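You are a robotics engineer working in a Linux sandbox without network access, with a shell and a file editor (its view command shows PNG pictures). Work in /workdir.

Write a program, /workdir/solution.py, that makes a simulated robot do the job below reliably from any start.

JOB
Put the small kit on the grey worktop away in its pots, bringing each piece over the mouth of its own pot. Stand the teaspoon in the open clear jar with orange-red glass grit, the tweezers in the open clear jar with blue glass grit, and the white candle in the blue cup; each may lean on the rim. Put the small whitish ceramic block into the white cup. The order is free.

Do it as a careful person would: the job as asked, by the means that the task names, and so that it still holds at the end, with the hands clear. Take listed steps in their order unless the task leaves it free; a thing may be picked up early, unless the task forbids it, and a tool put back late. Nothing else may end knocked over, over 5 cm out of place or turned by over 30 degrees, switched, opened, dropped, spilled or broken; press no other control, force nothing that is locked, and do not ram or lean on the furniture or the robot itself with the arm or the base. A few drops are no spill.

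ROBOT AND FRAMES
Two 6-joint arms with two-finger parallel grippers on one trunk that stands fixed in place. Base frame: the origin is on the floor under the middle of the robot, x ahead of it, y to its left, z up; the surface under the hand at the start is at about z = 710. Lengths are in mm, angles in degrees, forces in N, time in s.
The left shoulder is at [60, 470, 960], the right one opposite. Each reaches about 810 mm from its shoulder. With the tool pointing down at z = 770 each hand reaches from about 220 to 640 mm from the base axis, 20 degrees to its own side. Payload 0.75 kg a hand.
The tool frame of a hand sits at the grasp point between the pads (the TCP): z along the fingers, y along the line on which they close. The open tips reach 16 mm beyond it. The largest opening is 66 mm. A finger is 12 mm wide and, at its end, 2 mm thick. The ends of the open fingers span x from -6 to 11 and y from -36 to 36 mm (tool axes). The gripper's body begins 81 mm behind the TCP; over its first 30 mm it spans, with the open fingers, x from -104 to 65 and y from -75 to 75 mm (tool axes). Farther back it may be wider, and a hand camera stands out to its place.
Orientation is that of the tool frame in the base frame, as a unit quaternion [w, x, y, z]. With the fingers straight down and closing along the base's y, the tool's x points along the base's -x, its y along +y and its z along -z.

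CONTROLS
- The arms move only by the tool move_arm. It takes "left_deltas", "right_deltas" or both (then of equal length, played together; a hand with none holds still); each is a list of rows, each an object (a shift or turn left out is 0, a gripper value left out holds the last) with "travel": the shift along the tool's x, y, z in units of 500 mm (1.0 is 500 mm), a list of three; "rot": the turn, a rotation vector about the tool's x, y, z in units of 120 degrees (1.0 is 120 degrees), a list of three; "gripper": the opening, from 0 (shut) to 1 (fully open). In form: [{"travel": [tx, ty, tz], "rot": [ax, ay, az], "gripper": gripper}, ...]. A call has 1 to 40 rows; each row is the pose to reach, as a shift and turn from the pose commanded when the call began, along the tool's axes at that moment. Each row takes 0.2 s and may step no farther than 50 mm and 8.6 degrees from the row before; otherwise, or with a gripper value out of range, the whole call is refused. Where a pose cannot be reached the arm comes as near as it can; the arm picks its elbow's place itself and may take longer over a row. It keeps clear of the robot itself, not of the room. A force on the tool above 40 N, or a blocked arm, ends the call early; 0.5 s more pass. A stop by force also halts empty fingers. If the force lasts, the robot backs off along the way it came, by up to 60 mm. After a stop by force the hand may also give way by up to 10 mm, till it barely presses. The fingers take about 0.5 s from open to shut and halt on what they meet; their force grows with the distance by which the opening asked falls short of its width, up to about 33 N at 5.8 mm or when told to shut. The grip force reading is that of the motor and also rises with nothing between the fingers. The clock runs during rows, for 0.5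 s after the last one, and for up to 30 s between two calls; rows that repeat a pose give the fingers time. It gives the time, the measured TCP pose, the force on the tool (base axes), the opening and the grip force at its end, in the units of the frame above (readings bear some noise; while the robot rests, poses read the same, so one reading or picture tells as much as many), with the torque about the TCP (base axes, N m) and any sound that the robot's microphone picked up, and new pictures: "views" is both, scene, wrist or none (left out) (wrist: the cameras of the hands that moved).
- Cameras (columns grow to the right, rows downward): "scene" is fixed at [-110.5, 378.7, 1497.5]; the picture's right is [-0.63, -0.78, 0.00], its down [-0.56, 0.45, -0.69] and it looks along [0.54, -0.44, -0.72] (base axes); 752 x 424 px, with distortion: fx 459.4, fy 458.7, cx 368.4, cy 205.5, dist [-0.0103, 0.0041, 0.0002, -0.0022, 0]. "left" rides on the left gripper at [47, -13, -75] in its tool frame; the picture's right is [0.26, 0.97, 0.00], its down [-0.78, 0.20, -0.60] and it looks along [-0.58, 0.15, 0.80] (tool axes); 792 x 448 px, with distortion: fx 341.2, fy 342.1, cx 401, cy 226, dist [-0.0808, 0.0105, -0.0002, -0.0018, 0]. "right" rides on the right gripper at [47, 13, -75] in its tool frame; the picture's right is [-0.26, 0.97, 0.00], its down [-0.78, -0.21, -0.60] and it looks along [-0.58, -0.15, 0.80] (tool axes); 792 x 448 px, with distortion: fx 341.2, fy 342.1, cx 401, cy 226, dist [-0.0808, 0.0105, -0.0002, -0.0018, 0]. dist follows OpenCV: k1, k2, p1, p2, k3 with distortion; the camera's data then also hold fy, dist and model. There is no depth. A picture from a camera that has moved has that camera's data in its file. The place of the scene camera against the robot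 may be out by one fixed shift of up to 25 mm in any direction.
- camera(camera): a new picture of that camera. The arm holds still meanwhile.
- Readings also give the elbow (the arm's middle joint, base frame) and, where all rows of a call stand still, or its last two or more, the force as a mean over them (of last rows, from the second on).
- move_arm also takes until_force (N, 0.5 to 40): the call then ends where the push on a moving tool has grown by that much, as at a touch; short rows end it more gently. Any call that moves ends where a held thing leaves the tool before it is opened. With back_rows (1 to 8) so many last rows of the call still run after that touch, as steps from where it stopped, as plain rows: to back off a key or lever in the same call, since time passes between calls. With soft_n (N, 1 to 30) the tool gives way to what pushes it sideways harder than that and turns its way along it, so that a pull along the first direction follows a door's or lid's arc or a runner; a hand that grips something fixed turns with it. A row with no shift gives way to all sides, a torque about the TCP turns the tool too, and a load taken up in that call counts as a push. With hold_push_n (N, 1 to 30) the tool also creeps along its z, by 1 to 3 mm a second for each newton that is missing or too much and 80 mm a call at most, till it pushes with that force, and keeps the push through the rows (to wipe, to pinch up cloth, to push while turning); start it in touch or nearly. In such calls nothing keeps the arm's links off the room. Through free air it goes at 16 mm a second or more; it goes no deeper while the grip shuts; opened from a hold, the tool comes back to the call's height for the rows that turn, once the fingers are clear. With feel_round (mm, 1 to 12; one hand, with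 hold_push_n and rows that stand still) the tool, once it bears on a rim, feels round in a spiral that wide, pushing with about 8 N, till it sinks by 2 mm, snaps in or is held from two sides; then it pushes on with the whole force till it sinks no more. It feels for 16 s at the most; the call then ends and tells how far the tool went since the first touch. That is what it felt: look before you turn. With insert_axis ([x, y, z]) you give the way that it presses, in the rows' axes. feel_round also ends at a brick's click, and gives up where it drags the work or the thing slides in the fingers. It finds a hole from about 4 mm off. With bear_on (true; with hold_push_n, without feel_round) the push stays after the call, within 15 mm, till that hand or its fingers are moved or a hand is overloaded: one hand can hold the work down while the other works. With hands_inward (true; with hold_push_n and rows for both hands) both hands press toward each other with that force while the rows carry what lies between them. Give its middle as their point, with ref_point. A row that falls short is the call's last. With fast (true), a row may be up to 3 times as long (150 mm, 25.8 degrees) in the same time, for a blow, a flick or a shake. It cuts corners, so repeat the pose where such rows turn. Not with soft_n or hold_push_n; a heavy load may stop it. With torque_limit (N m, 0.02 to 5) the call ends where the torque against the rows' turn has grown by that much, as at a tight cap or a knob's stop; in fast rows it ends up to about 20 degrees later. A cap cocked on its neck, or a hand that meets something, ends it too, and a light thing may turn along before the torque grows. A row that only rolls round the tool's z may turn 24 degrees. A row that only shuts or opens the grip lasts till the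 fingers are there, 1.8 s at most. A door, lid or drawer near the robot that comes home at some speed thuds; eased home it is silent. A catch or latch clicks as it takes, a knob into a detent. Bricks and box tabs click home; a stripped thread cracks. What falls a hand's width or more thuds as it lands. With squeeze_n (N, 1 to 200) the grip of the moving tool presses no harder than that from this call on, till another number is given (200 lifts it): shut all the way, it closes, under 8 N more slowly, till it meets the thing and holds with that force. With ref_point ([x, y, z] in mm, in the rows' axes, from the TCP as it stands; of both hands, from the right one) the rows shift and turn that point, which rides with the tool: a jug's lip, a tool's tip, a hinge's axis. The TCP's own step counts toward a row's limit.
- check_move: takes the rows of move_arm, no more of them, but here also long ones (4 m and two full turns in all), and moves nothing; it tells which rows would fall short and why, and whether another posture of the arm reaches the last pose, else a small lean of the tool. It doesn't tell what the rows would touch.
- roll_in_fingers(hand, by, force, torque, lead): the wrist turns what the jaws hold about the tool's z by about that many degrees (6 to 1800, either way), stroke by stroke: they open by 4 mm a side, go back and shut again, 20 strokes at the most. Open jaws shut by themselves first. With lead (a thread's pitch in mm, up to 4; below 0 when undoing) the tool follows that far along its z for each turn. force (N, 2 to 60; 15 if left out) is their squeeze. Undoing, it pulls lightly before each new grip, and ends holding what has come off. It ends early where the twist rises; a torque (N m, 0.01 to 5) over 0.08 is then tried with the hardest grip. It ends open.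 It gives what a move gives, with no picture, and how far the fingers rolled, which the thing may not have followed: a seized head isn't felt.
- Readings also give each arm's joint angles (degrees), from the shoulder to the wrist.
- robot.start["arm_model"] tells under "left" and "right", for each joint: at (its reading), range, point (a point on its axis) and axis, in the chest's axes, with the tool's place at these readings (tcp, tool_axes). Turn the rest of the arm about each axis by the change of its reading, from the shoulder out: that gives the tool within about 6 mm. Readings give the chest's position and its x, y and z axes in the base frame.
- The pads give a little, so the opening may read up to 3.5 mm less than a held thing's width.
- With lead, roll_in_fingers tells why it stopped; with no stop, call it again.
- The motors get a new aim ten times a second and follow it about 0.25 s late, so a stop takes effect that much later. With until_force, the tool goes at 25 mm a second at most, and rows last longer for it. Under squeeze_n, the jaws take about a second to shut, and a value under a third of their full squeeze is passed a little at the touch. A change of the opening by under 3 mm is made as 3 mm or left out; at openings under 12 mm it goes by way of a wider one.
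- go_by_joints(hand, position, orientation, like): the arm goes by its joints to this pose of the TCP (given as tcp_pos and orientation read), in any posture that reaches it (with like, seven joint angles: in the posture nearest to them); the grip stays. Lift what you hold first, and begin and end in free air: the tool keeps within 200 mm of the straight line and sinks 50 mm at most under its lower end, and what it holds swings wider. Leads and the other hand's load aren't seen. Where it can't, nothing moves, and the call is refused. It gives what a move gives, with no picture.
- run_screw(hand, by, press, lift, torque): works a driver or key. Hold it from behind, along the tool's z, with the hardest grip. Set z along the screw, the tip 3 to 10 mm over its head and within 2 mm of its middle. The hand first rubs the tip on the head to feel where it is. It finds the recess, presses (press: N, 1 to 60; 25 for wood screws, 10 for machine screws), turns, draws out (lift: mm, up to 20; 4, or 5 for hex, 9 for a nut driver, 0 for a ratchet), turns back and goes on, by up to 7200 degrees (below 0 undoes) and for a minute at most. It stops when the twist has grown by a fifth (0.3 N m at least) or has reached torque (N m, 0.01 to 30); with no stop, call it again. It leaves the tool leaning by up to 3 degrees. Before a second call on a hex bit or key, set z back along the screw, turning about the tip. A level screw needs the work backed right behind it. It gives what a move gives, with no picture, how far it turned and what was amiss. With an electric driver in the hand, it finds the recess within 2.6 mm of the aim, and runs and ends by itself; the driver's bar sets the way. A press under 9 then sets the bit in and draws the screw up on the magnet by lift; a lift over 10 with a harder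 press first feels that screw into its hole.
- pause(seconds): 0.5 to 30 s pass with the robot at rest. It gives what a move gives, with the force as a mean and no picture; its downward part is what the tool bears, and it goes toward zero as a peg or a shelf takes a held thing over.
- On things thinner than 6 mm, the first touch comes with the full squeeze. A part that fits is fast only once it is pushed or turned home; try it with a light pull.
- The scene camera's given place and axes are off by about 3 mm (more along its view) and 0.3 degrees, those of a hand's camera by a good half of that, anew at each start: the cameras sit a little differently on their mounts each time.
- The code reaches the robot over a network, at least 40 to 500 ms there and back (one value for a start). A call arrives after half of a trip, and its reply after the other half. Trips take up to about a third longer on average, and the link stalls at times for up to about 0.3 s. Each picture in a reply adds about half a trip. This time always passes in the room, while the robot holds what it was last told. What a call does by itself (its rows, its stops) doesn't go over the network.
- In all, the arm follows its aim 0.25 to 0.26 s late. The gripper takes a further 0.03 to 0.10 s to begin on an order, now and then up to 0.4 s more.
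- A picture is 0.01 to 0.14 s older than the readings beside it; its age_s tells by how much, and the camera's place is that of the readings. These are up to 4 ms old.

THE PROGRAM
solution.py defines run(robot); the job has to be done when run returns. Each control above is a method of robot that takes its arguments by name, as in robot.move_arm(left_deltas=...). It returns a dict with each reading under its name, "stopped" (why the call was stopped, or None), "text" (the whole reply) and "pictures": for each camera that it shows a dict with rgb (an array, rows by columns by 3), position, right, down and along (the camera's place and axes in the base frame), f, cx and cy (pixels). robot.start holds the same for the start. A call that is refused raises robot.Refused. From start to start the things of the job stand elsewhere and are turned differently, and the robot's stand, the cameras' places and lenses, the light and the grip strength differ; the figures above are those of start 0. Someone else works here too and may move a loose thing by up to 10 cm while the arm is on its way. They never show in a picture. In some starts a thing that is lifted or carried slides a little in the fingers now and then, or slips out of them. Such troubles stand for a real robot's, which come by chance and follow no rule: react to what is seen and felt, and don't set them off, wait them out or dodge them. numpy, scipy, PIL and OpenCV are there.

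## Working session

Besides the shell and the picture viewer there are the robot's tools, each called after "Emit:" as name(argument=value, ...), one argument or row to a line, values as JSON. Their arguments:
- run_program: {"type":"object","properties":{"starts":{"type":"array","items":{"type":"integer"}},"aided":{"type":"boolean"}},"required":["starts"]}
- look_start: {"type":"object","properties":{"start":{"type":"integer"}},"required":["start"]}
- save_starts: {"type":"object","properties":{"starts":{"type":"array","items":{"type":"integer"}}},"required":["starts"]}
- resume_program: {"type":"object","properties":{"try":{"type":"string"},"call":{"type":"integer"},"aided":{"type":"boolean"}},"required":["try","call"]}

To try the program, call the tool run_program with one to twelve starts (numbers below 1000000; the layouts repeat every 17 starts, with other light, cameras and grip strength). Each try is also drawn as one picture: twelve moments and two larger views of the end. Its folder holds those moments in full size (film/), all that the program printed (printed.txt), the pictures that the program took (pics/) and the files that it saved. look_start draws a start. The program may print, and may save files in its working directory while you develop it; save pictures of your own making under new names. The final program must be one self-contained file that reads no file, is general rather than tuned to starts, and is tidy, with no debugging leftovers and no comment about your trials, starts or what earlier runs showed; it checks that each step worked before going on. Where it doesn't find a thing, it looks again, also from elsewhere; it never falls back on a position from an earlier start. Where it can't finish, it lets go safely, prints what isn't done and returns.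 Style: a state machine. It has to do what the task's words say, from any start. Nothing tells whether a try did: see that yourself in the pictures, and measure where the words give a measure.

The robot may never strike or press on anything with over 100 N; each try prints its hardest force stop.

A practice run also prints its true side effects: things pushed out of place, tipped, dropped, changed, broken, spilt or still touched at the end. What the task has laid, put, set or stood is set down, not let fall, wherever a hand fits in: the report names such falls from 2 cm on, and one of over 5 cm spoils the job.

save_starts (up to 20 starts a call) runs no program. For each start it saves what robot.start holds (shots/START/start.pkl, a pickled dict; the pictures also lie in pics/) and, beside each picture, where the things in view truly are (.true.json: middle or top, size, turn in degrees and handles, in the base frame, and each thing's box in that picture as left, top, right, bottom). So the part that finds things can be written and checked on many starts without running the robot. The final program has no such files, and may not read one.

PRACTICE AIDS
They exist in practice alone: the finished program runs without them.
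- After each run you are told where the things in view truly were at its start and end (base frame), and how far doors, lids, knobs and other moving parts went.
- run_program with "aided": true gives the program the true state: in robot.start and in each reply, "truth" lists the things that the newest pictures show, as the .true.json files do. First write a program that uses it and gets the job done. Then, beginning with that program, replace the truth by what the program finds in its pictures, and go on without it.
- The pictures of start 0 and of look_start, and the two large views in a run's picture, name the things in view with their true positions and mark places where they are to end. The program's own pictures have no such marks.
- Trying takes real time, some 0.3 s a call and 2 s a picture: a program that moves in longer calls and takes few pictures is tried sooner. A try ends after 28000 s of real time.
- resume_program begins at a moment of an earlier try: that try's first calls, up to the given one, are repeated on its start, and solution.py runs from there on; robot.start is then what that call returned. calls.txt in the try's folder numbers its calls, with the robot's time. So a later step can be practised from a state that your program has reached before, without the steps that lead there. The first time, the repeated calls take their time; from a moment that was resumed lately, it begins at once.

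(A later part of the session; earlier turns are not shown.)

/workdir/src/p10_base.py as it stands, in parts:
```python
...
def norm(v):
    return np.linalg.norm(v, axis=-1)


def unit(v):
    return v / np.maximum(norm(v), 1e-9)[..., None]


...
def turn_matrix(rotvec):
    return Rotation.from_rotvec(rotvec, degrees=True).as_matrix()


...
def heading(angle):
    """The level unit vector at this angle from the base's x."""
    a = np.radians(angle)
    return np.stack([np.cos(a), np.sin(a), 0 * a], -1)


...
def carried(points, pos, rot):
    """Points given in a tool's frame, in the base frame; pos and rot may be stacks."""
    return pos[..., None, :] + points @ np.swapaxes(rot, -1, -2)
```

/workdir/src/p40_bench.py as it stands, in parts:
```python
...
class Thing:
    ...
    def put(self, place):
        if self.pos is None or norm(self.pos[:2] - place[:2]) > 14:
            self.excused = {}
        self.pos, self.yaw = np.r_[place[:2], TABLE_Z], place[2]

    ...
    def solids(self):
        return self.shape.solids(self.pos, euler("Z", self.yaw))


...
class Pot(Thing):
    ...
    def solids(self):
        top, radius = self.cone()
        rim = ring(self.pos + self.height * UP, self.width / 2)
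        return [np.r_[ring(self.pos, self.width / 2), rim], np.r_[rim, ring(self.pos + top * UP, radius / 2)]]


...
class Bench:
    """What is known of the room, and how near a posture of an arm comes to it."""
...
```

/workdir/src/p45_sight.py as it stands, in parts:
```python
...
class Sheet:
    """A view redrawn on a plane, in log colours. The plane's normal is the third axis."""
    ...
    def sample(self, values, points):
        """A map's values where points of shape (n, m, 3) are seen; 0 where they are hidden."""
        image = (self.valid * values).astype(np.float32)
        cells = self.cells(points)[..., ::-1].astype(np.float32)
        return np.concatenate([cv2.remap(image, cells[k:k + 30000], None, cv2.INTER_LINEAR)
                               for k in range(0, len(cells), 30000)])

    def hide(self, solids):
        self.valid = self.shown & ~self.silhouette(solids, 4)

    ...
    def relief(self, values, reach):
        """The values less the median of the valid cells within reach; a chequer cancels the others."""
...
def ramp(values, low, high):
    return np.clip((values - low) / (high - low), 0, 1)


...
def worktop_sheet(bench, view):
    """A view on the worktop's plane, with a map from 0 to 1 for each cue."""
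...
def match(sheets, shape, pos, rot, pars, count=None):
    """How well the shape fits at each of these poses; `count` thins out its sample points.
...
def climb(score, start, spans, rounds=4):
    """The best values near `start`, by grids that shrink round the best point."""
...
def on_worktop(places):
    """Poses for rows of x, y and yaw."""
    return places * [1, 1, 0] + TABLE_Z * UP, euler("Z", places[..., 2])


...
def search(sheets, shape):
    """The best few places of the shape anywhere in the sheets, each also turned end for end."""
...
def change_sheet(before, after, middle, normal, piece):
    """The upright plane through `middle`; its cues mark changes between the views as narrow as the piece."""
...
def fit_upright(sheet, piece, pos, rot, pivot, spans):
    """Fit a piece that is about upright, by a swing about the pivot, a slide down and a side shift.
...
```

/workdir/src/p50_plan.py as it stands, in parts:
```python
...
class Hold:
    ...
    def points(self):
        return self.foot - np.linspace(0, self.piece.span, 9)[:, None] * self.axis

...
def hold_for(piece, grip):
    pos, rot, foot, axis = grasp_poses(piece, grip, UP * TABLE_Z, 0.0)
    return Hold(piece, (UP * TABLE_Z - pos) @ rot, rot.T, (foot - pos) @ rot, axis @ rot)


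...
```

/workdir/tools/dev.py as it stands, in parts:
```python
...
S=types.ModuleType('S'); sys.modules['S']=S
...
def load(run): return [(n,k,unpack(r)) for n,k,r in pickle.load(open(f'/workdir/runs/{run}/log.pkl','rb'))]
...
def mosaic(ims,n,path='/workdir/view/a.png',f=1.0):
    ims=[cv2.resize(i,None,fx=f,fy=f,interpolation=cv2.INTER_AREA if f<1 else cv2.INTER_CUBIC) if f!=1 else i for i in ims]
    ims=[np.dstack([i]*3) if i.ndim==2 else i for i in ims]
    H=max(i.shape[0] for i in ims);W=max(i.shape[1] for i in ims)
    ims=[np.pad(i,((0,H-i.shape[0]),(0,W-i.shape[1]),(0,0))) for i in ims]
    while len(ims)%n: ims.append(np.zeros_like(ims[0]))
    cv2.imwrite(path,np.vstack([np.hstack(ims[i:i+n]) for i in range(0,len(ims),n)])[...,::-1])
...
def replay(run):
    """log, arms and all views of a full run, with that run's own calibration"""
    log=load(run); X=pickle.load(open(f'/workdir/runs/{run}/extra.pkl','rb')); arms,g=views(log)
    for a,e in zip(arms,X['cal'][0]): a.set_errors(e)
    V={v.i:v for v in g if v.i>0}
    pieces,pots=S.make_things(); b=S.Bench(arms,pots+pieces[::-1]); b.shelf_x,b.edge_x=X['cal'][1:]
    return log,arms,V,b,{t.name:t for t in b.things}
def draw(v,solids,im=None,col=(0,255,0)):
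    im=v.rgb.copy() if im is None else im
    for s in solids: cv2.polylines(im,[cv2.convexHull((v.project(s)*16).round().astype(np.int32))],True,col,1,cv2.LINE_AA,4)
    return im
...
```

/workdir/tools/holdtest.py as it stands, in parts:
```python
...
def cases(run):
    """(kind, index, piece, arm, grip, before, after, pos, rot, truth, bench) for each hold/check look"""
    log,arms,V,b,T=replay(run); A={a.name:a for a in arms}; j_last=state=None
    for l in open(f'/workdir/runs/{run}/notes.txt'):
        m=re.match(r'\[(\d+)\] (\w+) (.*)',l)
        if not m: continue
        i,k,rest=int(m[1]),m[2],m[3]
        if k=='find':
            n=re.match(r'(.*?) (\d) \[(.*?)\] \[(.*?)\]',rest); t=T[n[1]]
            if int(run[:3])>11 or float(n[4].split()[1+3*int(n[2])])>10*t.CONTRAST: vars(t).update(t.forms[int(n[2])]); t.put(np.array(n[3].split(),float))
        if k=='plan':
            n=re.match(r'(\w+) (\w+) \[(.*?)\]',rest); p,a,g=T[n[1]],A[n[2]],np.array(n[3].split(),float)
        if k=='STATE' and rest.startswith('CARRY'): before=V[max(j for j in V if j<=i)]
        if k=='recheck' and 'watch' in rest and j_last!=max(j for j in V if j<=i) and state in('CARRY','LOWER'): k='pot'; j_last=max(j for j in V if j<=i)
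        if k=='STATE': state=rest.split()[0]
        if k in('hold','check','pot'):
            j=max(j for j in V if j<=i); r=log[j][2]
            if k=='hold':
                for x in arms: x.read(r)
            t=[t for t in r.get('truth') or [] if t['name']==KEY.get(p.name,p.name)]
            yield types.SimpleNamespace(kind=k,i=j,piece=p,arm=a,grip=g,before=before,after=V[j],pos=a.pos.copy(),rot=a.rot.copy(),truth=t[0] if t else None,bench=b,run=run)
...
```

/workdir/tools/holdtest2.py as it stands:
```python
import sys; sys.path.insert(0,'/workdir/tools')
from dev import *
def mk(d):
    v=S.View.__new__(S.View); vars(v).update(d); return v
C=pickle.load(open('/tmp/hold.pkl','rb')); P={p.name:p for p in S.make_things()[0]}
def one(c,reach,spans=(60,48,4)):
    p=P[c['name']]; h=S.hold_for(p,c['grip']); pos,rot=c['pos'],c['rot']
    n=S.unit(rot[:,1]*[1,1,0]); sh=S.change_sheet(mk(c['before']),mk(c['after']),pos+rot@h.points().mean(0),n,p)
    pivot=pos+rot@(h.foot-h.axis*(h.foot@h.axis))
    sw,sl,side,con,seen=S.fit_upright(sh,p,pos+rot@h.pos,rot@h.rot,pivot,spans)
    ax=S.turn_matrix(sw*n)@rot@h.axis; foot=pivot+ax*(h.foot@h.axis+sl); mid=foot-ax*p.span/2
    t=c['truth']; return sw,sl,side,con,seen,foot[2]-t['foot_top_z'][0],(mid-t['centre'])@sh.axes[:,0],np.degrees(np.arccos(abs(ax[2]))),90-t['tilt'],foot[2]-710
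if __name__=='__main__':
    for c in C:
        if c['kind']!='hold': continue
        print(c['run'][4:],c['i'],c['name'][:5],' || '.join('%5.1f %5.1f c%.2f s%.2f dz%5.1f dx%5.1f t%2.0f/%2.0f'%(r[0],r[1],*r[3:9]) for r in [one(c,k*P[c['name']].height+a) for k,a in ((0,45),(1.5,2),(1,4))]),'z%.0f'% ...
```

View /workdir/view/a.png

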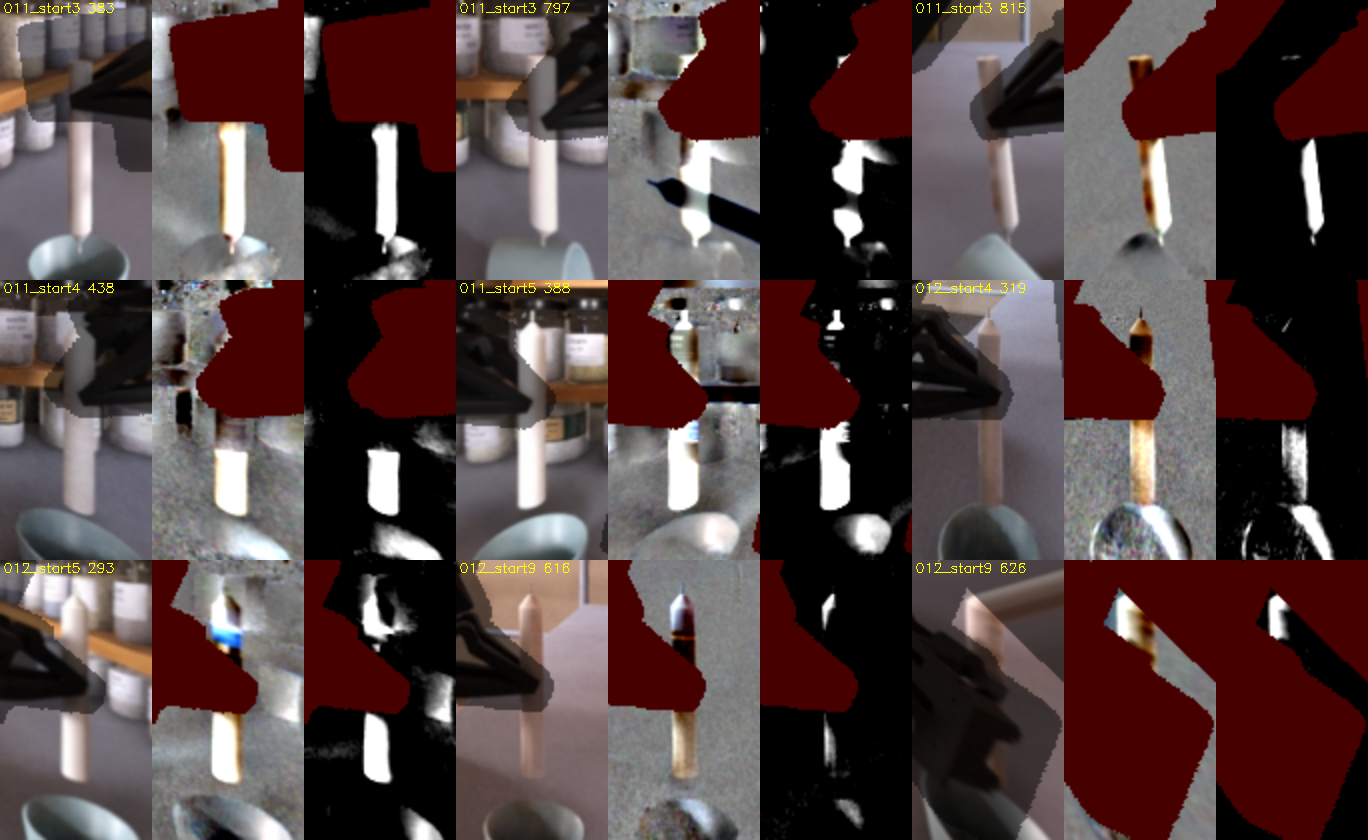

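```bash
cd /workdir && cat > /tmp/cc2.py <<'E'
import sys; sys.path.insert(0,'/workdir/tools')
from holdtest2 import *
UP=S.UP; ramp=S.ramp; norm=S.norm
def sheet_of(c):
    p=P[c['name']]; h=S.hold_for(p,c['grip']); pos,rot=c['pos'],c['rot']
    n=S.unit(rot[:,1]*[1,1,0]); mid=pos+rot@h.points().mean(0)
    sh=S.change_sheet(mk(c['before']),mk(c['after']),mid,n,p)
    old=S.Sheet(mk(c['before']),sh.origin,sh.axes,(340,420))
    sh.change=sh.colour-old.colour; sh.nar=sh.relief(sh.change,min(1.5*p.height+2,45)); return sh,p,h,pos,rot,n
def cue(sh,k,lo,hi,dark=1):
    l=sh.nar.mean(2); hue=norm(sh.nar-l[...,None]); 
    return ramp(np.hypot(np.maximum(l,-dark*l),k*hue),lo,hi)
VAR={'old':None,'n':(1,.06,.17,1),'h3':(3,.06,.17,1),'h3d':(3,.06,.17,.5),'h4':(4,.08,.24,.5)}
for c in C:
    if c['kind']!='hold' or c['name'] not in sys.argv[1:]: continue
    sh,p,h,pos,rot,n=sheet_of(c); t=c['truth']; o=[]
    for k,v in VAR.items():
        if v: sh.cues=dict.fromkeys(('black','metal','pale'),cue(sh,*v))
        pivot=pos+rot@h.pivot
        sw,sl,side,con,seen=S.fit_upright(sh,p,pos+rot@h.pos,rot@h.rot,pivot,(70,48,4))
        ax=S.turn_matrix(sw*n)@rot@h.axis; foot=pivot+ax*(h.foot@h.axis+sl)
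        o.append('%5.1f %3.0f c%.2f dz%3.0f'%(sw,sl,con,foot[2]-t['foot_top_z'][0]))
    ax=rot@h.axis
    print(c['run'][1:3],c['run'][-1],c['i'],'s%.1f'%seen,'T%2.0f n%2.0f|'%(90-t['tilt'],np.degrees(np.arccos(abs(ax[2])))),'|'.join(o))
E
OMP_NUM_THREADS=1 python3 /tmp/cc2.py candle
```

```text
11 3 383 s0.8 T-89 n 0|   0.6  11 c0.72 dz  0|  0.4  48 c0.69 dz-36|  0.0  47 c0.68 dz-35|  0.0  47 c0.68 dz-35|  0.2  46 c0.68 dz-35
11 3 387 s0.6 T-89 n 0|  -1.1  18 c0.64 dz -7|  0.0  18 c0.68 dz -7| -0.1  19 c0.67 dz -8| -0.6  19 c0.70 dz -8| -0.1  19 c0.74 dz -8
11 3 389 s0.6 T-89 n 1|  -0.0 -14 c0.60 dz 25|  2.0 -17 c0.45 dz 27|  1.0 -16 c0.44 dz 27|  0.9 -13 c0.45 dz 24|  1.7 -17 c0.47 dz 27
11 3 797 s0.7 T-89 n 0|   1.1   7 c0.55 dz -0|  2.8   7 c0.43 dz -0|  1.4   6 c0.38 dz  1|  1.3   6 c0.41 dz  1|  1.5   6 c0.43 dz  1
11 3 799 s0.7 T-86 n 3|   3.1   5 c0.59 dz  2|  4.1   6 c0.47 dz  1| 26.6  -4 c0.22 dz 19|  5.7   6 c0.44 dz  1|  5.4   5 c0.44 dz  2
11 3 801 s0.7 T-84 n 1|   4.4  42 c0.33 dz-34|  6.9  42 c0.17 dz-34|  8.0  46 c0.16 dz-37| 31.5  20 c0.36 dz  4|  7.5  42 c0.19 dz-33
11 3 815 s0.8 T-83 n 1|   5.8   2 c0.42 dz  5|  5.9   7 c0.80 dz  1|  6.1   6 c0.86 dz  2|  6.0   6 c0.88 dz  2|  7.4   5 c0.89 dz  3
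11 3 819 s0.8 T-89 n 6|   3.0   3 c0.39 dz  4|  7.6   7 c0.83 dz  0|  7.9   7 c0.88 dz  0|  7.9   7 c0.88 dz  0|  5.8   7 c0.91 dz  0
11 3 823 s0.7 T-71 n 7| -11.2   2 c0.36 dz  7| -9.1   4 c0.65 dz  4|-12.7   5 c0.64 dz  5|-12.7   5 c0.64 dz  5|-12.7   5 c0.64 dz  5
11 4 438 s0.7 T90 n 0|  -4.1   2 c0.51 dz -2|  1.6  33 c0.53 dz-34|  2.5   4 c0.58 dz -5|  1.3   4 c0.62 dz -5|  1.9   4 c0.61 dz -5
11 4 440 s0.7 T89 n 0|   3.2   3 c0.68 dz -4|  8.5 -13 c0.27 dz 12| -3.1   7 c0.42 dz -8|  7.7 -13 c0.31 dz 12|  9.2 -13 c0.37 dz 13
11 4 442 s0.6 T90 n 0|  -6.2 -30 c0.66 dz 29| 23.1  -5 c0.25 dz 11| 23.7  -6 c0.27 dz 12|  9.1 -17 c0.29 dz 17|  8.4 -17 c0.30 dz 17
11 5 388 s0.8 T89 n 0|  -0.0  -9 c0.53 dz  4| -6.2   6 c0.44 dz-10| -3.1  -1 c0.55 dz -4| -2.9  -1 c0.67 dz -4| -2.9  -1 c0.67 dz -4
11 5 392 s0.8 T89 n 1|   1.6  -2 c0.72 dz -3| -0.6   0 c0.45 dz -5| -1.9   1 c0.43 dz -6| -2.8  -0 c0.58 dz -4| -2.9  -0 c0.65 dz -4
11 5 394 s0.7 T89 n 1|   0.2 -12 c0.41 dz  7|-18.8 -20 c0.36 dz 19|-17.9 -19 c0.39 dz 18| -1.6 -27 c0.32 dz 23|  0.2 -12 c0.40 dz  7
12 4 319 s0.8 T90 n 0|   8.6  17 c0.50 dz-24|  1.6  -6 c0.81 dz -3|  0.1  -6 c0.77 dz -3|  0.1  -6 c0.79 dz -3|  0.0  -6 c0.80 dz -3
12 4 322 s0.8 T82 n 8|   2.2  -3 c0.36 dz -4| -0.5  -2 c0.86 dz -4| -0.6  -2 c0.86 dz -4| -0.6  -2 c0.86 dz -4| -0.0  -5 c0.90 dz -2
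12 4 325 s0.8 T87 n 4|   3.6  23 c0.31 dz-31|  0.0  -3 c0.88 dz -5|  0.3  -5 c0.89 dz -3| -0.4  -3 c0.87 dz -4| -0.4  -3 c0.88 dz -5
12 5 293 s0.8 T89 n 0|   1.4  -5 c0.58 dz -5| -2.3  -6 c0.72 dz -5| -1.1  -6 c0.76 dz -4| -1.1  -6 c0.77 dz -4| -1.1  -6 c0.79 dz -4
12 9 616 s0.8 T89 n 0|  -0.8  -8 c0.13 dz -4|  0.9  -9 c0.64 dz -3| -0.5  -7 c0.87 dz -4| -0.5  -7 c0.86 dz -5| -0.6  -7 c0.83 dz -5
12 9 626 s0.4 T89 n 0|   0.0  34 c-0.01 dz-46|  9.0  -8 c0.78 dz -3| 15.2 -11 c0.86 dz  2| 15.3 -12 c0.86 dz  2| 16.5 -12 c0.83 dz  3
```

```bash
cd /workdir && OMP_NUM_THREADS=1 python3 /tmp/cc2.py teaspoon tweezers
```

```text
10 0 164 s0.8 T 1 n 1|   0.6   7 c0.83 dz -6|  0.3   7 c0.84 dz -6|  0.0   9 c0.79 dz -7| -0.6  10 c0.80 dz -8| -0.6   9 c0.78 dz -8
10 0 168 s0.7 T-2 n 2|   0.5   8 c0.74 dz -6|  0.5   8 c0.74 dz -6|  2.4   8 c0.67 dz -6|  2.4   7 c0.62 dz -5|  2.3   6 c0.60 dz -5
10 0 170 s0.8 T-2 n 2|   1.2  25 c0.51 dz-23|  0.7  25 c0.54 dz-23| -1.3  49 c0.38 dz-47|  0.5  23 c0.43 dz-22|  0.1  20 c0.41 dz-18
10 0 200 s0.8 T 0 n 0|  -0.4  -1 c0.66 dz  2| -1.1  -0 c0.68 dz  1| -0.8  -1 c0.79 dz  2| -1.9  -0 c0.73 dz  1| -1.9   0 c0.72 dz  1
10 0 204 s0.8 T-2 n 1|  -0.6   2 c0.53 dz -1| -1.3   2 c0.58 dz -1| -0.6   2 c0.60 dz -1| -2.5   2 c0.56 dz -1| -2.4   2 c0.58 dz -1
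10 0 206 s0.7 T-2 n 1|  -2.0 -14 c0.42 dz 16| -2.1 -17 c0.41 dz 18| -1.8 -15 c0.40 dz 17| -1.7 -15 c0.40 dz 16| -2.3 -12 c0.43 dz 14
10 1 159 s0.8 T-1 n 0|   1.5   7 c0.55 dz -6|  1.6   7 c0.57 dz -6|  1.5   7 c0.64 dz -6|  1.6   8 c0.54 dz -6|  1.6   7 c0.48 dz -6
10 1 164 s0.7 T 0 n 2|   1.1   3 c0.64 dz -1|  1.3   4 c0.65 dz -2|  1.7   4 c0.67 dz -3|  1.8   5 c0.61 dz -3|  1.8   5 c0.57 dz -3
10 1 166 s0.8 T 0 n 2|   2.0  12 c0.46 dz-10|  2.0  12 c0.47 dz-10|  2.1  11 c0.43 dz -9|  1.9  13 c0.39 dz-11|  1.9  12 c0.37 dz-11
10 1 243 s0.8 T-11 n 0| -13.2  12 c0.79 dz  2|-12.6  11 c0.81 dz  2|-12.2  12 c0.70 dz  1|-12.1  12 c0.71 dz  1|-11.9  11 c0.74 dz  2
10 1 247 s0.8 T 1 n12| -11.4  10 c0.72 dz  1|-11.5  10 c0.74 dz  1|-11.5  10 c0.68 dz  1|-11.4  10 c0.69 dz  1|-11.5  10 c0.71 dz  1
10 1 249 s0.8 T 1 n12| -11.2  10 c0.77 dz  1|-11.1  10 c0.80 dz  1|-11.6  11 c0.78 dz -0|-11.8  11 c0.79 dz  0|-12.3  11 c0.80 dz  0
10 1 251 s0.8 T 1 n12|  -6.7  11 c0.50 dz -0| -6.7  11 c0.56 dz -0| -5.5  14 c0.42 dz -3| -6.6  15 c0.43 dz -5| -6.6  15 c0.46 dz -5
11 3 121 s0.7 T 1 n 1|  -3.0  -2 c0.72 dz  3| -2.9  -2 c0.74 dz  3| -2.4   5 c0.72 dz -4|  1.9   5 c0.70 dz -4|  1.9  -7 c0.68 dz  7
11 3 124 s0.7 T-2 n 3|   2.3   5 c0.71 dz -4|  2.4   5 c0.73 dz -4|  2.3   5 c0.70 dz -5|  2.3  -3 c0.70 dz  3|  2.3  -3 c0.72 dz  3
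11 3 127 s0.7 T-2 n 2|  -2.5  -7 c0.72 dz  8| -2.6  -1 c0.75 dz  2| -3.0   0 c0.71 dz  1| -3.0  -1 c0.70 dz  2| -3.1  -3 c0.69 dz  4
11 3 129 s0.7 T-2 n 3|  -3.2 -19 c0.60 dz 20| -3.2 -19 c0.61 dz 19| -3.1 -18 c0.63 dz 19| -3.3 -18 c0.55 dz 19| -2.6 -20 c0.52 dz 21
11 4 121 s0.9 T 0 n 0|  -1.6  11 c0.42 dz -9| -1.6  11 c0.43 dz -9| -1.6  12 c0.41 dz-10| -1.6  11 c0.41 dz -9| -1.6  11 c0.39 dz-10
11 4 124 s0.9 T 3 n 3|  -1.6  16 c0.43 dz-14| -1.6  15 c0.44 dz-14| -1.7  11 c0.49 dz -9| -1.6  14 c0.44 dz-13| -1.6  11 c0.41 dz -9
11 4 126 s0.9 T 3 n 3|   0.8 -11 c0.33 dz 13| -2.0   9 c0.33 dz -7| -1.5  15 c0.46 dz-13| -0.5  20 c0.41 dz-17| -0.5  20 c0.38 dz-17
11 4 180 s0.7 T-1 n 0|  -1.8   9 c0.57 dz -6| -1.8   9 c0.60 dz -6| -2.6  12 c0.62 dz -8| -2.4  11 c0.62 dz -8| -2.3  11 c0.60 dz -8
11 4 183 s0.7 T-6 n 4|  -1.6   6 c0.64 dz -3| -1.8   7 c0.65 dz -4| -1.0   7 c0.63 dz -4| -0.7   7 c0.63 dz -3| -1.7   8 c0.64 dz -4
11 4 186 s0.9 T-4 n 2|  -4.1  10 c0.47 dz -8| -4.3  15 c0.47 dz-12| -4.8  16 c0.47 dz-13| -4.6  16 c0.43 dz-13| -4.3  15 c0.42 dz-13
11 4 197 s0.7 T-4 n 2|  -0.1  -2 c0.71 dz  5|  0.3  -2 c0.79 dz  5|  0.4  -1 c0.85 dz  5|  0.5  -3 c0.84 dz  6|  0.4  -3 c0.82 dz  7
11 4 200 s0.8 T-1 n 1|  -0.0  -1 c0.68 dz  5| -0.1  -1 c0.75 dz  5|  0.1  -1 c0.83 dz  5|  0.0  -1 c0.84 dz  5| -0.1  -1 c0.83 dz  5
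11 4 202 s0.8 T-2 n 0|  -0.8   0 c0.63 dz  3| -0.6   0 c0.69 dz  3| -0.2   2 c0.80 dz  1| -0.4   2 c0.76 dz  1| -0.5   2 c0.73 dz  1
11 4 204 s0.7 T-1 n 1|  -4.6 -22 c0.38 dz 26| -2.8 -21 c0.38 dz 24| -2.4 -12 c0.49 dz 16| -2.4 -12 c0.50 dz 16| -2.6 -16 c0.43 dz 20
11 5 144 s0.7 T 0 n 0|  -1.9  -8 c0.64 dz  6| -2.0  -8 c0.63 dz  6| -2.4  -8 c0.62 dz  6| -2.4 -13 c0.57 dz 11| -2.5 -13 c0.57 dz 11
11 5 147 s0.7 T 2 n 3|  -2.7  -5 c0.76 dz  3| -2.8  -5 c0.77 dz  3| -2.4 -22 c0.71 dz 20| -2.2 -20 c0.63 dz 19| -1.9 -20 c0.59 dz 19
11 5 149 s0.7 T 2 n 2|  -1.8 -10 c0.51 dz  8| -1.9 -10 c0.54 dz  8| -2.5  20 c0.62 dz-22| -2.6  20 c0.54 dz-22| -2.3   7 c0.48 dz -9
11 5 180 s0.6 T-42 n 1|  40.0   6 c0.66 dz  0| 39.8   6 c0.68 dz  0| 39.8   6 c0.56 dz  0| 39.9   6 c0.56 dz  0| 39.8   6 c0.61 dz  0
11 5 182 s0.8 T-1 n41|  39.7  10 c0.64 dz -5| 39.7  10 c0.67 dz -5| 39.4  11 c0.65 dz -6| 39.4  11 c0.70 dz -6| 39.5  11 c0.73 dz -6
11 5 186 s0.9 T-3 n39|  38.1  12 c0.70 dz -7| 38.2  12 c0.73 dz -7| 38.3  13 c0.73 dz -7| 38.5  12 c0.75 dz -7| 38.6  12 c0.77 dz -7
11 5 188 s0.9 T-3 n39|  39.0  17 c0.68 dz-12| 39.3  17 c0.70 dz-12| 38.1  18 c0.63 dz-13| 38.2  17 c0.67 dz-12| 38.2  17 c0.67 dz-12
12 4 123 s0.7 T 0 n 0|   2.2   3 c0.55 dz -2| -2.4  -5 c0.51 dz  7| -2.3  -3 c0.40 dz  5| -2.8 -11 c0.37 dz 12| -2.9 -11 c0.41 dz 12
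12 4 205 s0.8 T-1 n 0|  -1.9  -4 c0.49 dz  2| -2.2  -4 c0.51 dz  2| -1.9  -3 c0.65 dz  1| -1.7  -3 c0.56 dz  1| -0.9  -4 c0.57 dz  2
12 5 151 s0.7 T 0 n 0|   1.6   6 c0.64 dz -8|  1.6   6 c0.66 dz -8| -2.7  10 c0.60 dz-11| -2.9   2 c0.54 dz -4| -2.8  -4 c0.52 dz  2
12 5 202 s0.8 T-15 n 0|  12.1  -1 c0.58 dz  3| 12.0  -1 c0.60 dz  2| 13.9   4 c0.62 dz -2| 11.7   3 c0.63 dz -2| 13.3   4 c0.68 dz -2
12 5 205 s0.8 T-2 n13|  14.2   3 c0.60 dz -2| 13.9   3 c0.65 dz -2| 14.0   2 c0.62 dz -1| 14.0   2 c0.63 dz -1| 14.2   2 c0.64 dz -1
12 9 152 s0.7 T 0 n 0|  -3.3  -3 c0.61 dz  6| -3.3  -3 c0.61 dz  6| -3.3  -3 c0.62 dz  6| -3.4  -3 c0.60 dz  6| -3.4  -3 c0.55 dz  6
12 9 156 s1.0 T-3 n 3|  -3.6  43 c0.55 dz-40| -3.8  43 c0.55 dz-40| -3.4  17 c0.52 dz-14| -2.7  17 c0.51 dz-14| -4.0  47 c0.51 dz-44
12 9 234 s0.7 T 1 n 1|  -3.4  -6 c0.56 dz  8| -3.4  -6 c0.56 dz  8| -3.6  -6 c0.60 dz  8| -3.7  -7 c0.59 dz  8| -3.5  -6 c0.57 dz  8
12 9 239 s0.7 T-4 n 4|  -2.5  -4 c0.57 dz  5| -2.6  -4 c0.58 dz  5| -2.8  -4 c0.62 dz  5| -3.5  -2 c0.57 dz  3| -3.5  -1 c0.52 dz  3
12 9 319 s0.7 T 0 n 0|  -3.4  -3 c0.57 dz  7| -3.3  -3 c0.58 dz  7| -3.6  -4 c0.59 dz  7| -3.7  -4 c0.58 dz  7| -3.4  -4 c0.53 dz  7
12 9 324 s0.7 T-3 n 3|  -3.4   1 c0.56 dz  2| -3.3   1 c0.56 dz  2| -3.4   1 c0.58 dz  2| -3.3   1 c0.57 dz  2| -3.0   0 c0.55 dz  2
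12 9 326 s0.6 T-3 n 3|  -2.7  15 c0.47 dz-13| -2.8  17 c0.47 dz-14| -2.7  18 c0.45 dz-16| -2.3 -19 c0.59 dz 21| -3.4   1 c0.53 dz  2
12 9 330 s0.6 T-3 n 3|  -2.7  18 c0.50 dz-16| -2.7  18 c0.50 dz-16| -2.7  17 c0.49 dz-15| -3.3 -25 c0.60 dz 28| -2.9 -27 c0.55 dz 30
12 9 409 s0.7 T 0 n 0|   1.7   5 c0.57 dz -7|  1.7   5 c0.58 dz -7|  1.7   5 c0.61 dz -7|  1.7   5 c0.56 dz -7| -2.8  -8 c0.49 dz  6
12 9 458 s0.7 T 0 n 0|   1.5  -4 c0.68 dz -1|  1.4  -4 c0.71 dz -1|  1.9  -3 c0.68 dz -2|  1.8  -3 c0.72 dz -2|  1.7  -3 c0.71 dz -2
```

```bash
cd /workdir && cat > /tmp/dr.py <<'E'
import re,glob,numpy as np
for f in sorted(glob.glob('/workdir/runs/01[012]*/notes.txt')):
    yaw={}; dr=[]; first=False
    for l in open(f):
        m=re.match(r'\[(\d+)\] (\w+) (.*)',l)
        if not m: continue
        k,r=m[2],m[3]
        if k=='find':
            n=re.match(r'(.*?) (\d) \[(.*?)\]',r); yaw[n[1]]=float(n[3].split()[2])
        if k=='plan': p=r.split()[0]; dr=[]; first=True; g=re.search(r'\[(.*?)\]',r)[1].split()
        if k=='recheck':
            n=re.match(r'(\w+) (?:([\d.]+) )?\[(.*?)\] ([-\d.]+) ([\d.]+)',r)
            if n and n[1]==p:
                d=np.array(n[3].split(),float); a=np.radians(yaw[p]); dr.append('%5.1f/%5.1f(c%s s%s)'%(d[0]*np.cos(a)+d[1]*np.sin(a),-d[0]*np.sin(a)+d[1]*np.cos(a),n[4],n[5]))
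        if k=='hold' and first:
            first=False; z=float(re.search(r'\[(.*?)\]',r)[1].split()[2]); t=re.search(r'z \[(.*?),',r)
            if t: print(f[14:24],p[:5],g[0],g[1],g[4],'foot up %5.1f'%(float(t[1])-710-z),*dr)
E
python3 /tmp/dr.py
```

```text
010_start0 tweez 1. 128. 0. foot up  -1.8  -1.0/  5.1(c0.77 s0.61)   0.2/  0.8(c0.71 s0.48)  -1.3/  0.1(c0.56 s0.43)
010_start0 teasp 0. 127. 1. foot up  -2.2   0.4/  2.0(c0.80 s0.95)   0.2/  0.0(c0.78 s0.99)  -2.9/ -0.6(c0.64 s0.79)
010_start1 tweez 1. 128. 1. foot up  -1.5  -0.1/ -0.2(c0.85 s0.92)  -2.6/ -0.1(c0.77 s1.00)  -1.2/  0.7(c0.60 s1.00)
010_start1 teasp 0. 127. 0. foot up  -9.5  -2.3/  2.4(c0.83 s0.60)  -1.0/  0.1(c0.69 s0.43)  -1.5/ -0.2(c0.66 s0.36)
011_start3 tweez 0. 150. 1. foot up  -0.7   0.9/ -1.2(c0.84 s1.00)   1.4/  0.5(c0.87 s1.00)   0.0/  0.0(c0.90 s1.00)
011_start3 block 1. 48. 1. foot up   1.7  -0.5/  0.6(c0.92 s1.00)  -0.1/ -0.2(c0.93 s1.00)  -0.3/  1.0(c0.89 s1.00)
011_start3 candl 0. 100. 0. foot up -11.7  -1.7/  0.5(c0.95 s0.70)  -1.5/  0.0(c0.95 s0.60)  -1.7/ -0.9(c0.87 s0.60)
011_start3 candl 0. 85. 0. foot up  -6.8  -0.9/ -1.3(c0.84 s0.21)  -1.4/ -3.5(c0.76 s0.21)  -0.4/ -2.9(c0.64 s0.13)
011_start4 tweez 0. 150. 0. foot up  -2.0   0.2/ -0.1(c0.81 s0.49)   0.3/ -0.2(c0.81 s0.43)  -0.2/ -0.5(c0.84 s0.42)
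011_start4 teasp 0. 127. 1. foot up  -3.0  -5.5/ -0.2(c0.76 s0.87)   0.4/  1.2(c0.73 s0.94)  -4.6/  1.3(c0.67 s0.84)
011_start4 block 1. 48. 0. foot up  -2.4   0.4/  0.8(c0.88 s1.00)  -0.0/  0.4(c0.81 s1.00)  -0.4/ -0.8(c0.73 s1.00)
011_start4 candl 0. 85. 0. foot up   1.1  -0.2/  4.8(c0.93 s0.99)   2.2/  0.2(c0.77 s0.78)  -0.7/ -0.8(c0.75 s0.71)
011_start5 tweez 0. 150. 0. foot up   2.3  -0.7/  3.0(c0.86 s0.57)  -0.5/  0.0(c0.83 s0.50)  -0.6/ -1.2(c0.79 s0.46)
011_start5 teasp 0. 127. 1. foot up  26.0  -0.8/ -1.3(c0.80 s0.90)   1.1/  0.9(c0.78 s0.96)  -4.2/ -0.4(c0.69 s0.78)
011_start5 block 0. 48. 1. foot up  -1.1  -1.9/ -1.2(c0.91 s1.00)  -0.7/  0.2(c0.85 s1.00)   1.0/ -0.2(c0.76 s1.00)
011_start5 candl 0. 75. 1. foot up   5.2   0.0/  0.0(c0.92 s0.55)   0.6/  0.5(c0.96 s0.81)   3.5/  0.0(c0.86 s0.95)
012_start4 tweez 0. 150. 0. foot up  -1.8   0.3/ -0.3(c0.82 s0.48)   0.3/  0.0(c0.82 s0.45)  -0.2/ -0.3(c0.82 s0.43)
012_start4 teasp 0. 125. 1. foot up   2.0  -6.2/  0.4(c0.73 s0.69)  -1.4/ -0.1(c0.72 s0.95)   0.1/  1.3(c0.67 s0.76)
012_start4 candl 0. 85. 1. foot up   9.0  -0.0/ -1.8(c0.84 s0.60)   0.2/  3.2(c0.80 s0.80)   0.3/  0.3(c0.87 s0.96)
012_start5 tweez 0. 150. 1. foot up   1.0  -1.7/  2.6(c0.84 s1.00)   0.0/  0.3(c0.83 s1.00)  -0.0/ -0.7(c0.82 s1.00)
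012_start5 teasp 0. 125. 1. foot up   1.7   1.1/ -1.6(c0.78 s0.82)   1.9/  0.8(c0.74 s0.97)  -5.5/ -0.2(c0.67 s0.76)
012_start5 candl 0. 75. 1. foot up  10.8   3.9/ -0.2(c0.88 s0.57)   1.6/ -0.2(c0.91 s0.72)   2.1/  0.7(c0.87 s0.86)
012_start9 tweez 0. 150. 1. foot up  -2.7   2.1/ -1.3(c0.81 s1.00)  -1.3/ -1.6(c0.72 s1.00)   1.4/ -1.7(c0.61 s1.00)
012_start9 tweez 0. 150. 1. foot up  -2.0  -0.7/ -0.5(c0.78 s1.00)  -2.0/  0.7(c0.72 s1.00)  -0.2/ -2.3(c0.62 s1.00)
012_start9 tweez 0. 150. 1. foot up  -2.1  -1.2/ -0.3(c0.78 s1.00)  -1.2/  0.7(c0.73 s1.00)  -1.8/ -2.5(c0.63 s1.00)
012_start9 tweez 0. 150. 1. foot up   2.8  -0.2/  1.5(c0.86 s1.00)  -0.0/  0.5(c0.88 s1.00)  -0.5/ -0.3(c0.84 s1.00)
012_start9 teasp 0. 125. 0. foot up   5.4  -0.9/  1.4(c0.91 s0.61)   0.4/  1.0(c0.89 s0.45)   1.1/ -0.2(c0.72 s0.42)
012_start9 candl 0. 75. 1. foot up  12.1   1.3/ -0.1(c0.89 s0.55)   1.3/ -0.2(c0.88 s0.72)   3.9/  0.9(c0.87 s0.86)
```

```bash
cd /workdir && cat > /tmp/dr2.py <<'E'
import sys; sys.path.insert(0,'/workdir/tools')
from dev import *
import re
out=[]
for run in ['010_start0','010_start1','011_start4','011_start5','012_start4','012_start5','012_start9']:
    log,arms,V,b,T=replay(run); looks=[]; first=False
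    for l in open(f'/workdir/runs/{run}/notes.txt'):
        m=re.match(r'\[(\d+)\] (\w+) (.*)',l)
        if not m: continue
        i,k,r=int(m[1]),m[2],m[3]
        if k=='find':
            n=re.match(r'(.*?) (\d) \[(.*?)\] \[(.*?)\]',r); t=T[n[1]]
            if int(run[:3])>11 or float(n[4].split()[1+3*int(n[2])])>10*t.CONTRAST: vars(t).update(t.forms[int(n[2])]); t.put(np.array(n[3].split(),float))
        if k=='plan': p=T[r.split()[0]]; looks=[]; first=True
        if k=='recheck':
            n=re.match(r'(\w+) (?:([\d.]+) )?\[(.*?)\] ([-\d.]+) ([\d.]+)',r)
            if n and n[1]==p.name and first:
                v=V[max(j for j in V if j<=i)]; pl=np.r_[p.pos[:2],p.yaw]
                others=[s for o in b.things if o is not p and o.pos is not None for s in o.solids()]
                looks.append(({k:getattr(v,k) for k in('rgb','free','pos','rot','focal','centre','dist','i')},pl,others))
                if float(n[4])>.55: p.put(pl+np.array(n[3].split(),float))
        if k=='hold' and first:
            first=False; z=float(re.search(r'\[(.*?)\]',r)[1].split()[2]); t=re.search(r'z \[(.*?),',r)
            if t and p.name!='block':
                up=float(t[1])-710-z
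                if abs(up)<15 and not(run=='010_start1' and p.name=='teaspoon'): out.append((run,p.name,looks,np.r_[p.pos[:2]-up*S.heading(p.yaw)[:2],p.yaw],(b.shelf_x,b.edge_x)))
            p.pos=None
pickle.dump(out,open('/tmp/looks.pkl','wb')); print(len(out))
E
OMP_NUM_THREADS=1 python3 /tmp/dr2.py
cat > /tmp/dr3.py <<'E'
import sys; sys.path.insert(0,'/workdir/tools')
from holdtest2 import *
norm=S.norm
def vis(sheet,shape,places):
    pts=np.concatenate([np.r_[i,o] for _,i,o in shape.samples])
    return sheet.sample(1,S.carried(pts,*S.on_worktop(places)).astype(np.float32)).mean(1)
def est(sheet,shape,place,mode,stay):
    def score(pl):
        s=S.match([sheet],shape,*S.on_worktop(pl),(0.6,0.6) if mode=='par' else (0,0))
        if mode=='norm': s=s/np.maximum(vis(sheet,shape,pl),.1)*v0
        d=(pl-place); a=S.heading(place[2])[:2]; al=d[:,:2]@a
        return s-0.12*(norm(d/9)**2-(al/9)**2)-stay*(al/9)**2
    v0=vis(sheet,shape,place[None])[0]
    return S.climb(score,place,(9,9,9))
for run,name,looks,true,(sx,ex) in pickle.load(open('/tmp/looks.pkl','rb')):
    b=S.Bench([],[]); b.shelf_x,b.edge_x=sx,ex; a=S.heading(true[2])[:2]; sh=[]
    for v,pl,others in looks:
        s=S.worktop_sheet(b,mk(v)); s.hide(others); sh.append(s)
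    o=[]
    for mode,stay in (('par',.12),('norm',.12),('norm',.03)):
        pl=looks[0][1]; r=[]
        for s in sh: pl=est(s,P[name].shape,pl,mode,stay); r.append('%5.1f'%((pl-true)[:2]@a))
        o.append(''.join(r))
    print(run,name[:5],'%5.1f |'%((looks[0][1]-true)[:2]@a),' | '.join(o))
E
OMP_NUM_THREADS=1 python3 /tmp/dr3.py
```

```text
20
010_start0 tweez   0.4 |  -0.1 -0.4  0.8 |  -0.2 -0.4  0.8 |  -0.9 -0.8  0.9
010_start0 teasp   0.1 |   2.3  2.7  3.7 |   2.3  2.7  4.3 |   2.3  2.8  6.7
010_start1 tweez   2.4 |   2.1  1.6  2.4 |   2.1  1.4  2.4 |   2.1  1.0  2.4
011_start4 tweez  -2.3 |  -2.1 -1.9 -2.0 |  -2.1 -1.8 -2.0 |  -2.1 -1.8 -2.0
011_start4 teasp   6.6 |   8.9  8.1 16.9 |  10.6 14.5 20.8 |   4.1  2.4 -2.2
011_start4 candl  -0.2 |  -1.1 -7.4 -8.3 |  -1.2 -1.7 -1.7 |  -1.2 -8.4-14.7
011_start5 tweez   4.1 |   1.5  1.5  1.5 |   1.4  1.4  1.4 |  -3.5 -3.5 -3.5
011_start5 candl   1.1 |   3.4  5.9  6.3 |   3.4  5.7  7.8 |   5.9  9.5  8.7
012_start4 tweez  -2.2 |  -1.9 -1.6 -1.9 |  -1.9 -1.6 -1.9 |  -2.0 -1.7 -1.9
012_start4 teasp   9.6 |  10.6  6.0 11.2 |  10.6  9.0 18.6 |  17.6 32.4 22.5
012_start4 candl   8.5 |   2.7  2.2  4.2 |  11.0  9.5 10.7 |  11.2  9.4 10.6
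012_start5 tweez   2.7 |   1.6 -0.2 -2.0 |   1.5  0.8 -2.0 |   1.4 -2.2 -2.2
012_start5 teasp   4.2 |   5.3  7.2  0.8 |   5.3  7.2  1.7 |   5.2  7.5 -0.9
012_start5 candl   3.2 |   7.1  8.7 10.9 |   5.1  8.4 10.9 |   7.8  9.3 11.2
012_start9 tweez  -5.2 |  -4.0 -5.4 -7.1 |  -3.8 -2.9 -2.5 |  -3.6 -0.0  2.9
012_start9 tweez   0.9 |   0.2 -1.8 -2.0 |  -0.1 -1.8 -2.0 |  -1.5 -2.0 -2.1
012_start9 tweez   2.1 |   0.9 -0.3 -2.1 |   0.8 -0.4 -2.0 |   0.4 -0.3 -2.3
012_start9 tweez   3.5 |   3.3  3.3  2.8 |   3.3  3.3  2.8 |   3.3  3.3  2.8
012_start9 teasp   4.7 |   3.8  4.3  5.4 |   3.8  4.5  5.5 |   3.6  4.7  6.1
012_start9 candl   5.6 |   6.5  7.2 12.1 |   6.8  7.4 12.2 |   7.1 10.0 13.0
```

```bash
cd /workdir && cat > /tmp/dr4.py <<'E'
import sys; sys.path.insert(0,'/workdir/tools')
from holdtest2 import *
ims=[]
for run,name,looks,true,(sx,ex) in pickle.load(open('/tmp/looks.pkl','rb')):
    if name!='candle' or run not in('012_start5','012_start9','012_start4'): continue
    for v,pl,o in (looks[0],looks[2]):
        v=mk(v); sh=P[name].shape
        im=draw(v,sh.solids(*S.on_worktop(true)))
        ims.append(im[:,150:650])
mosaic(ims,3)
E
OMP_NUM_THREADS=1 python3 /tmp/dr4.py
```

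```text
(no output)
```

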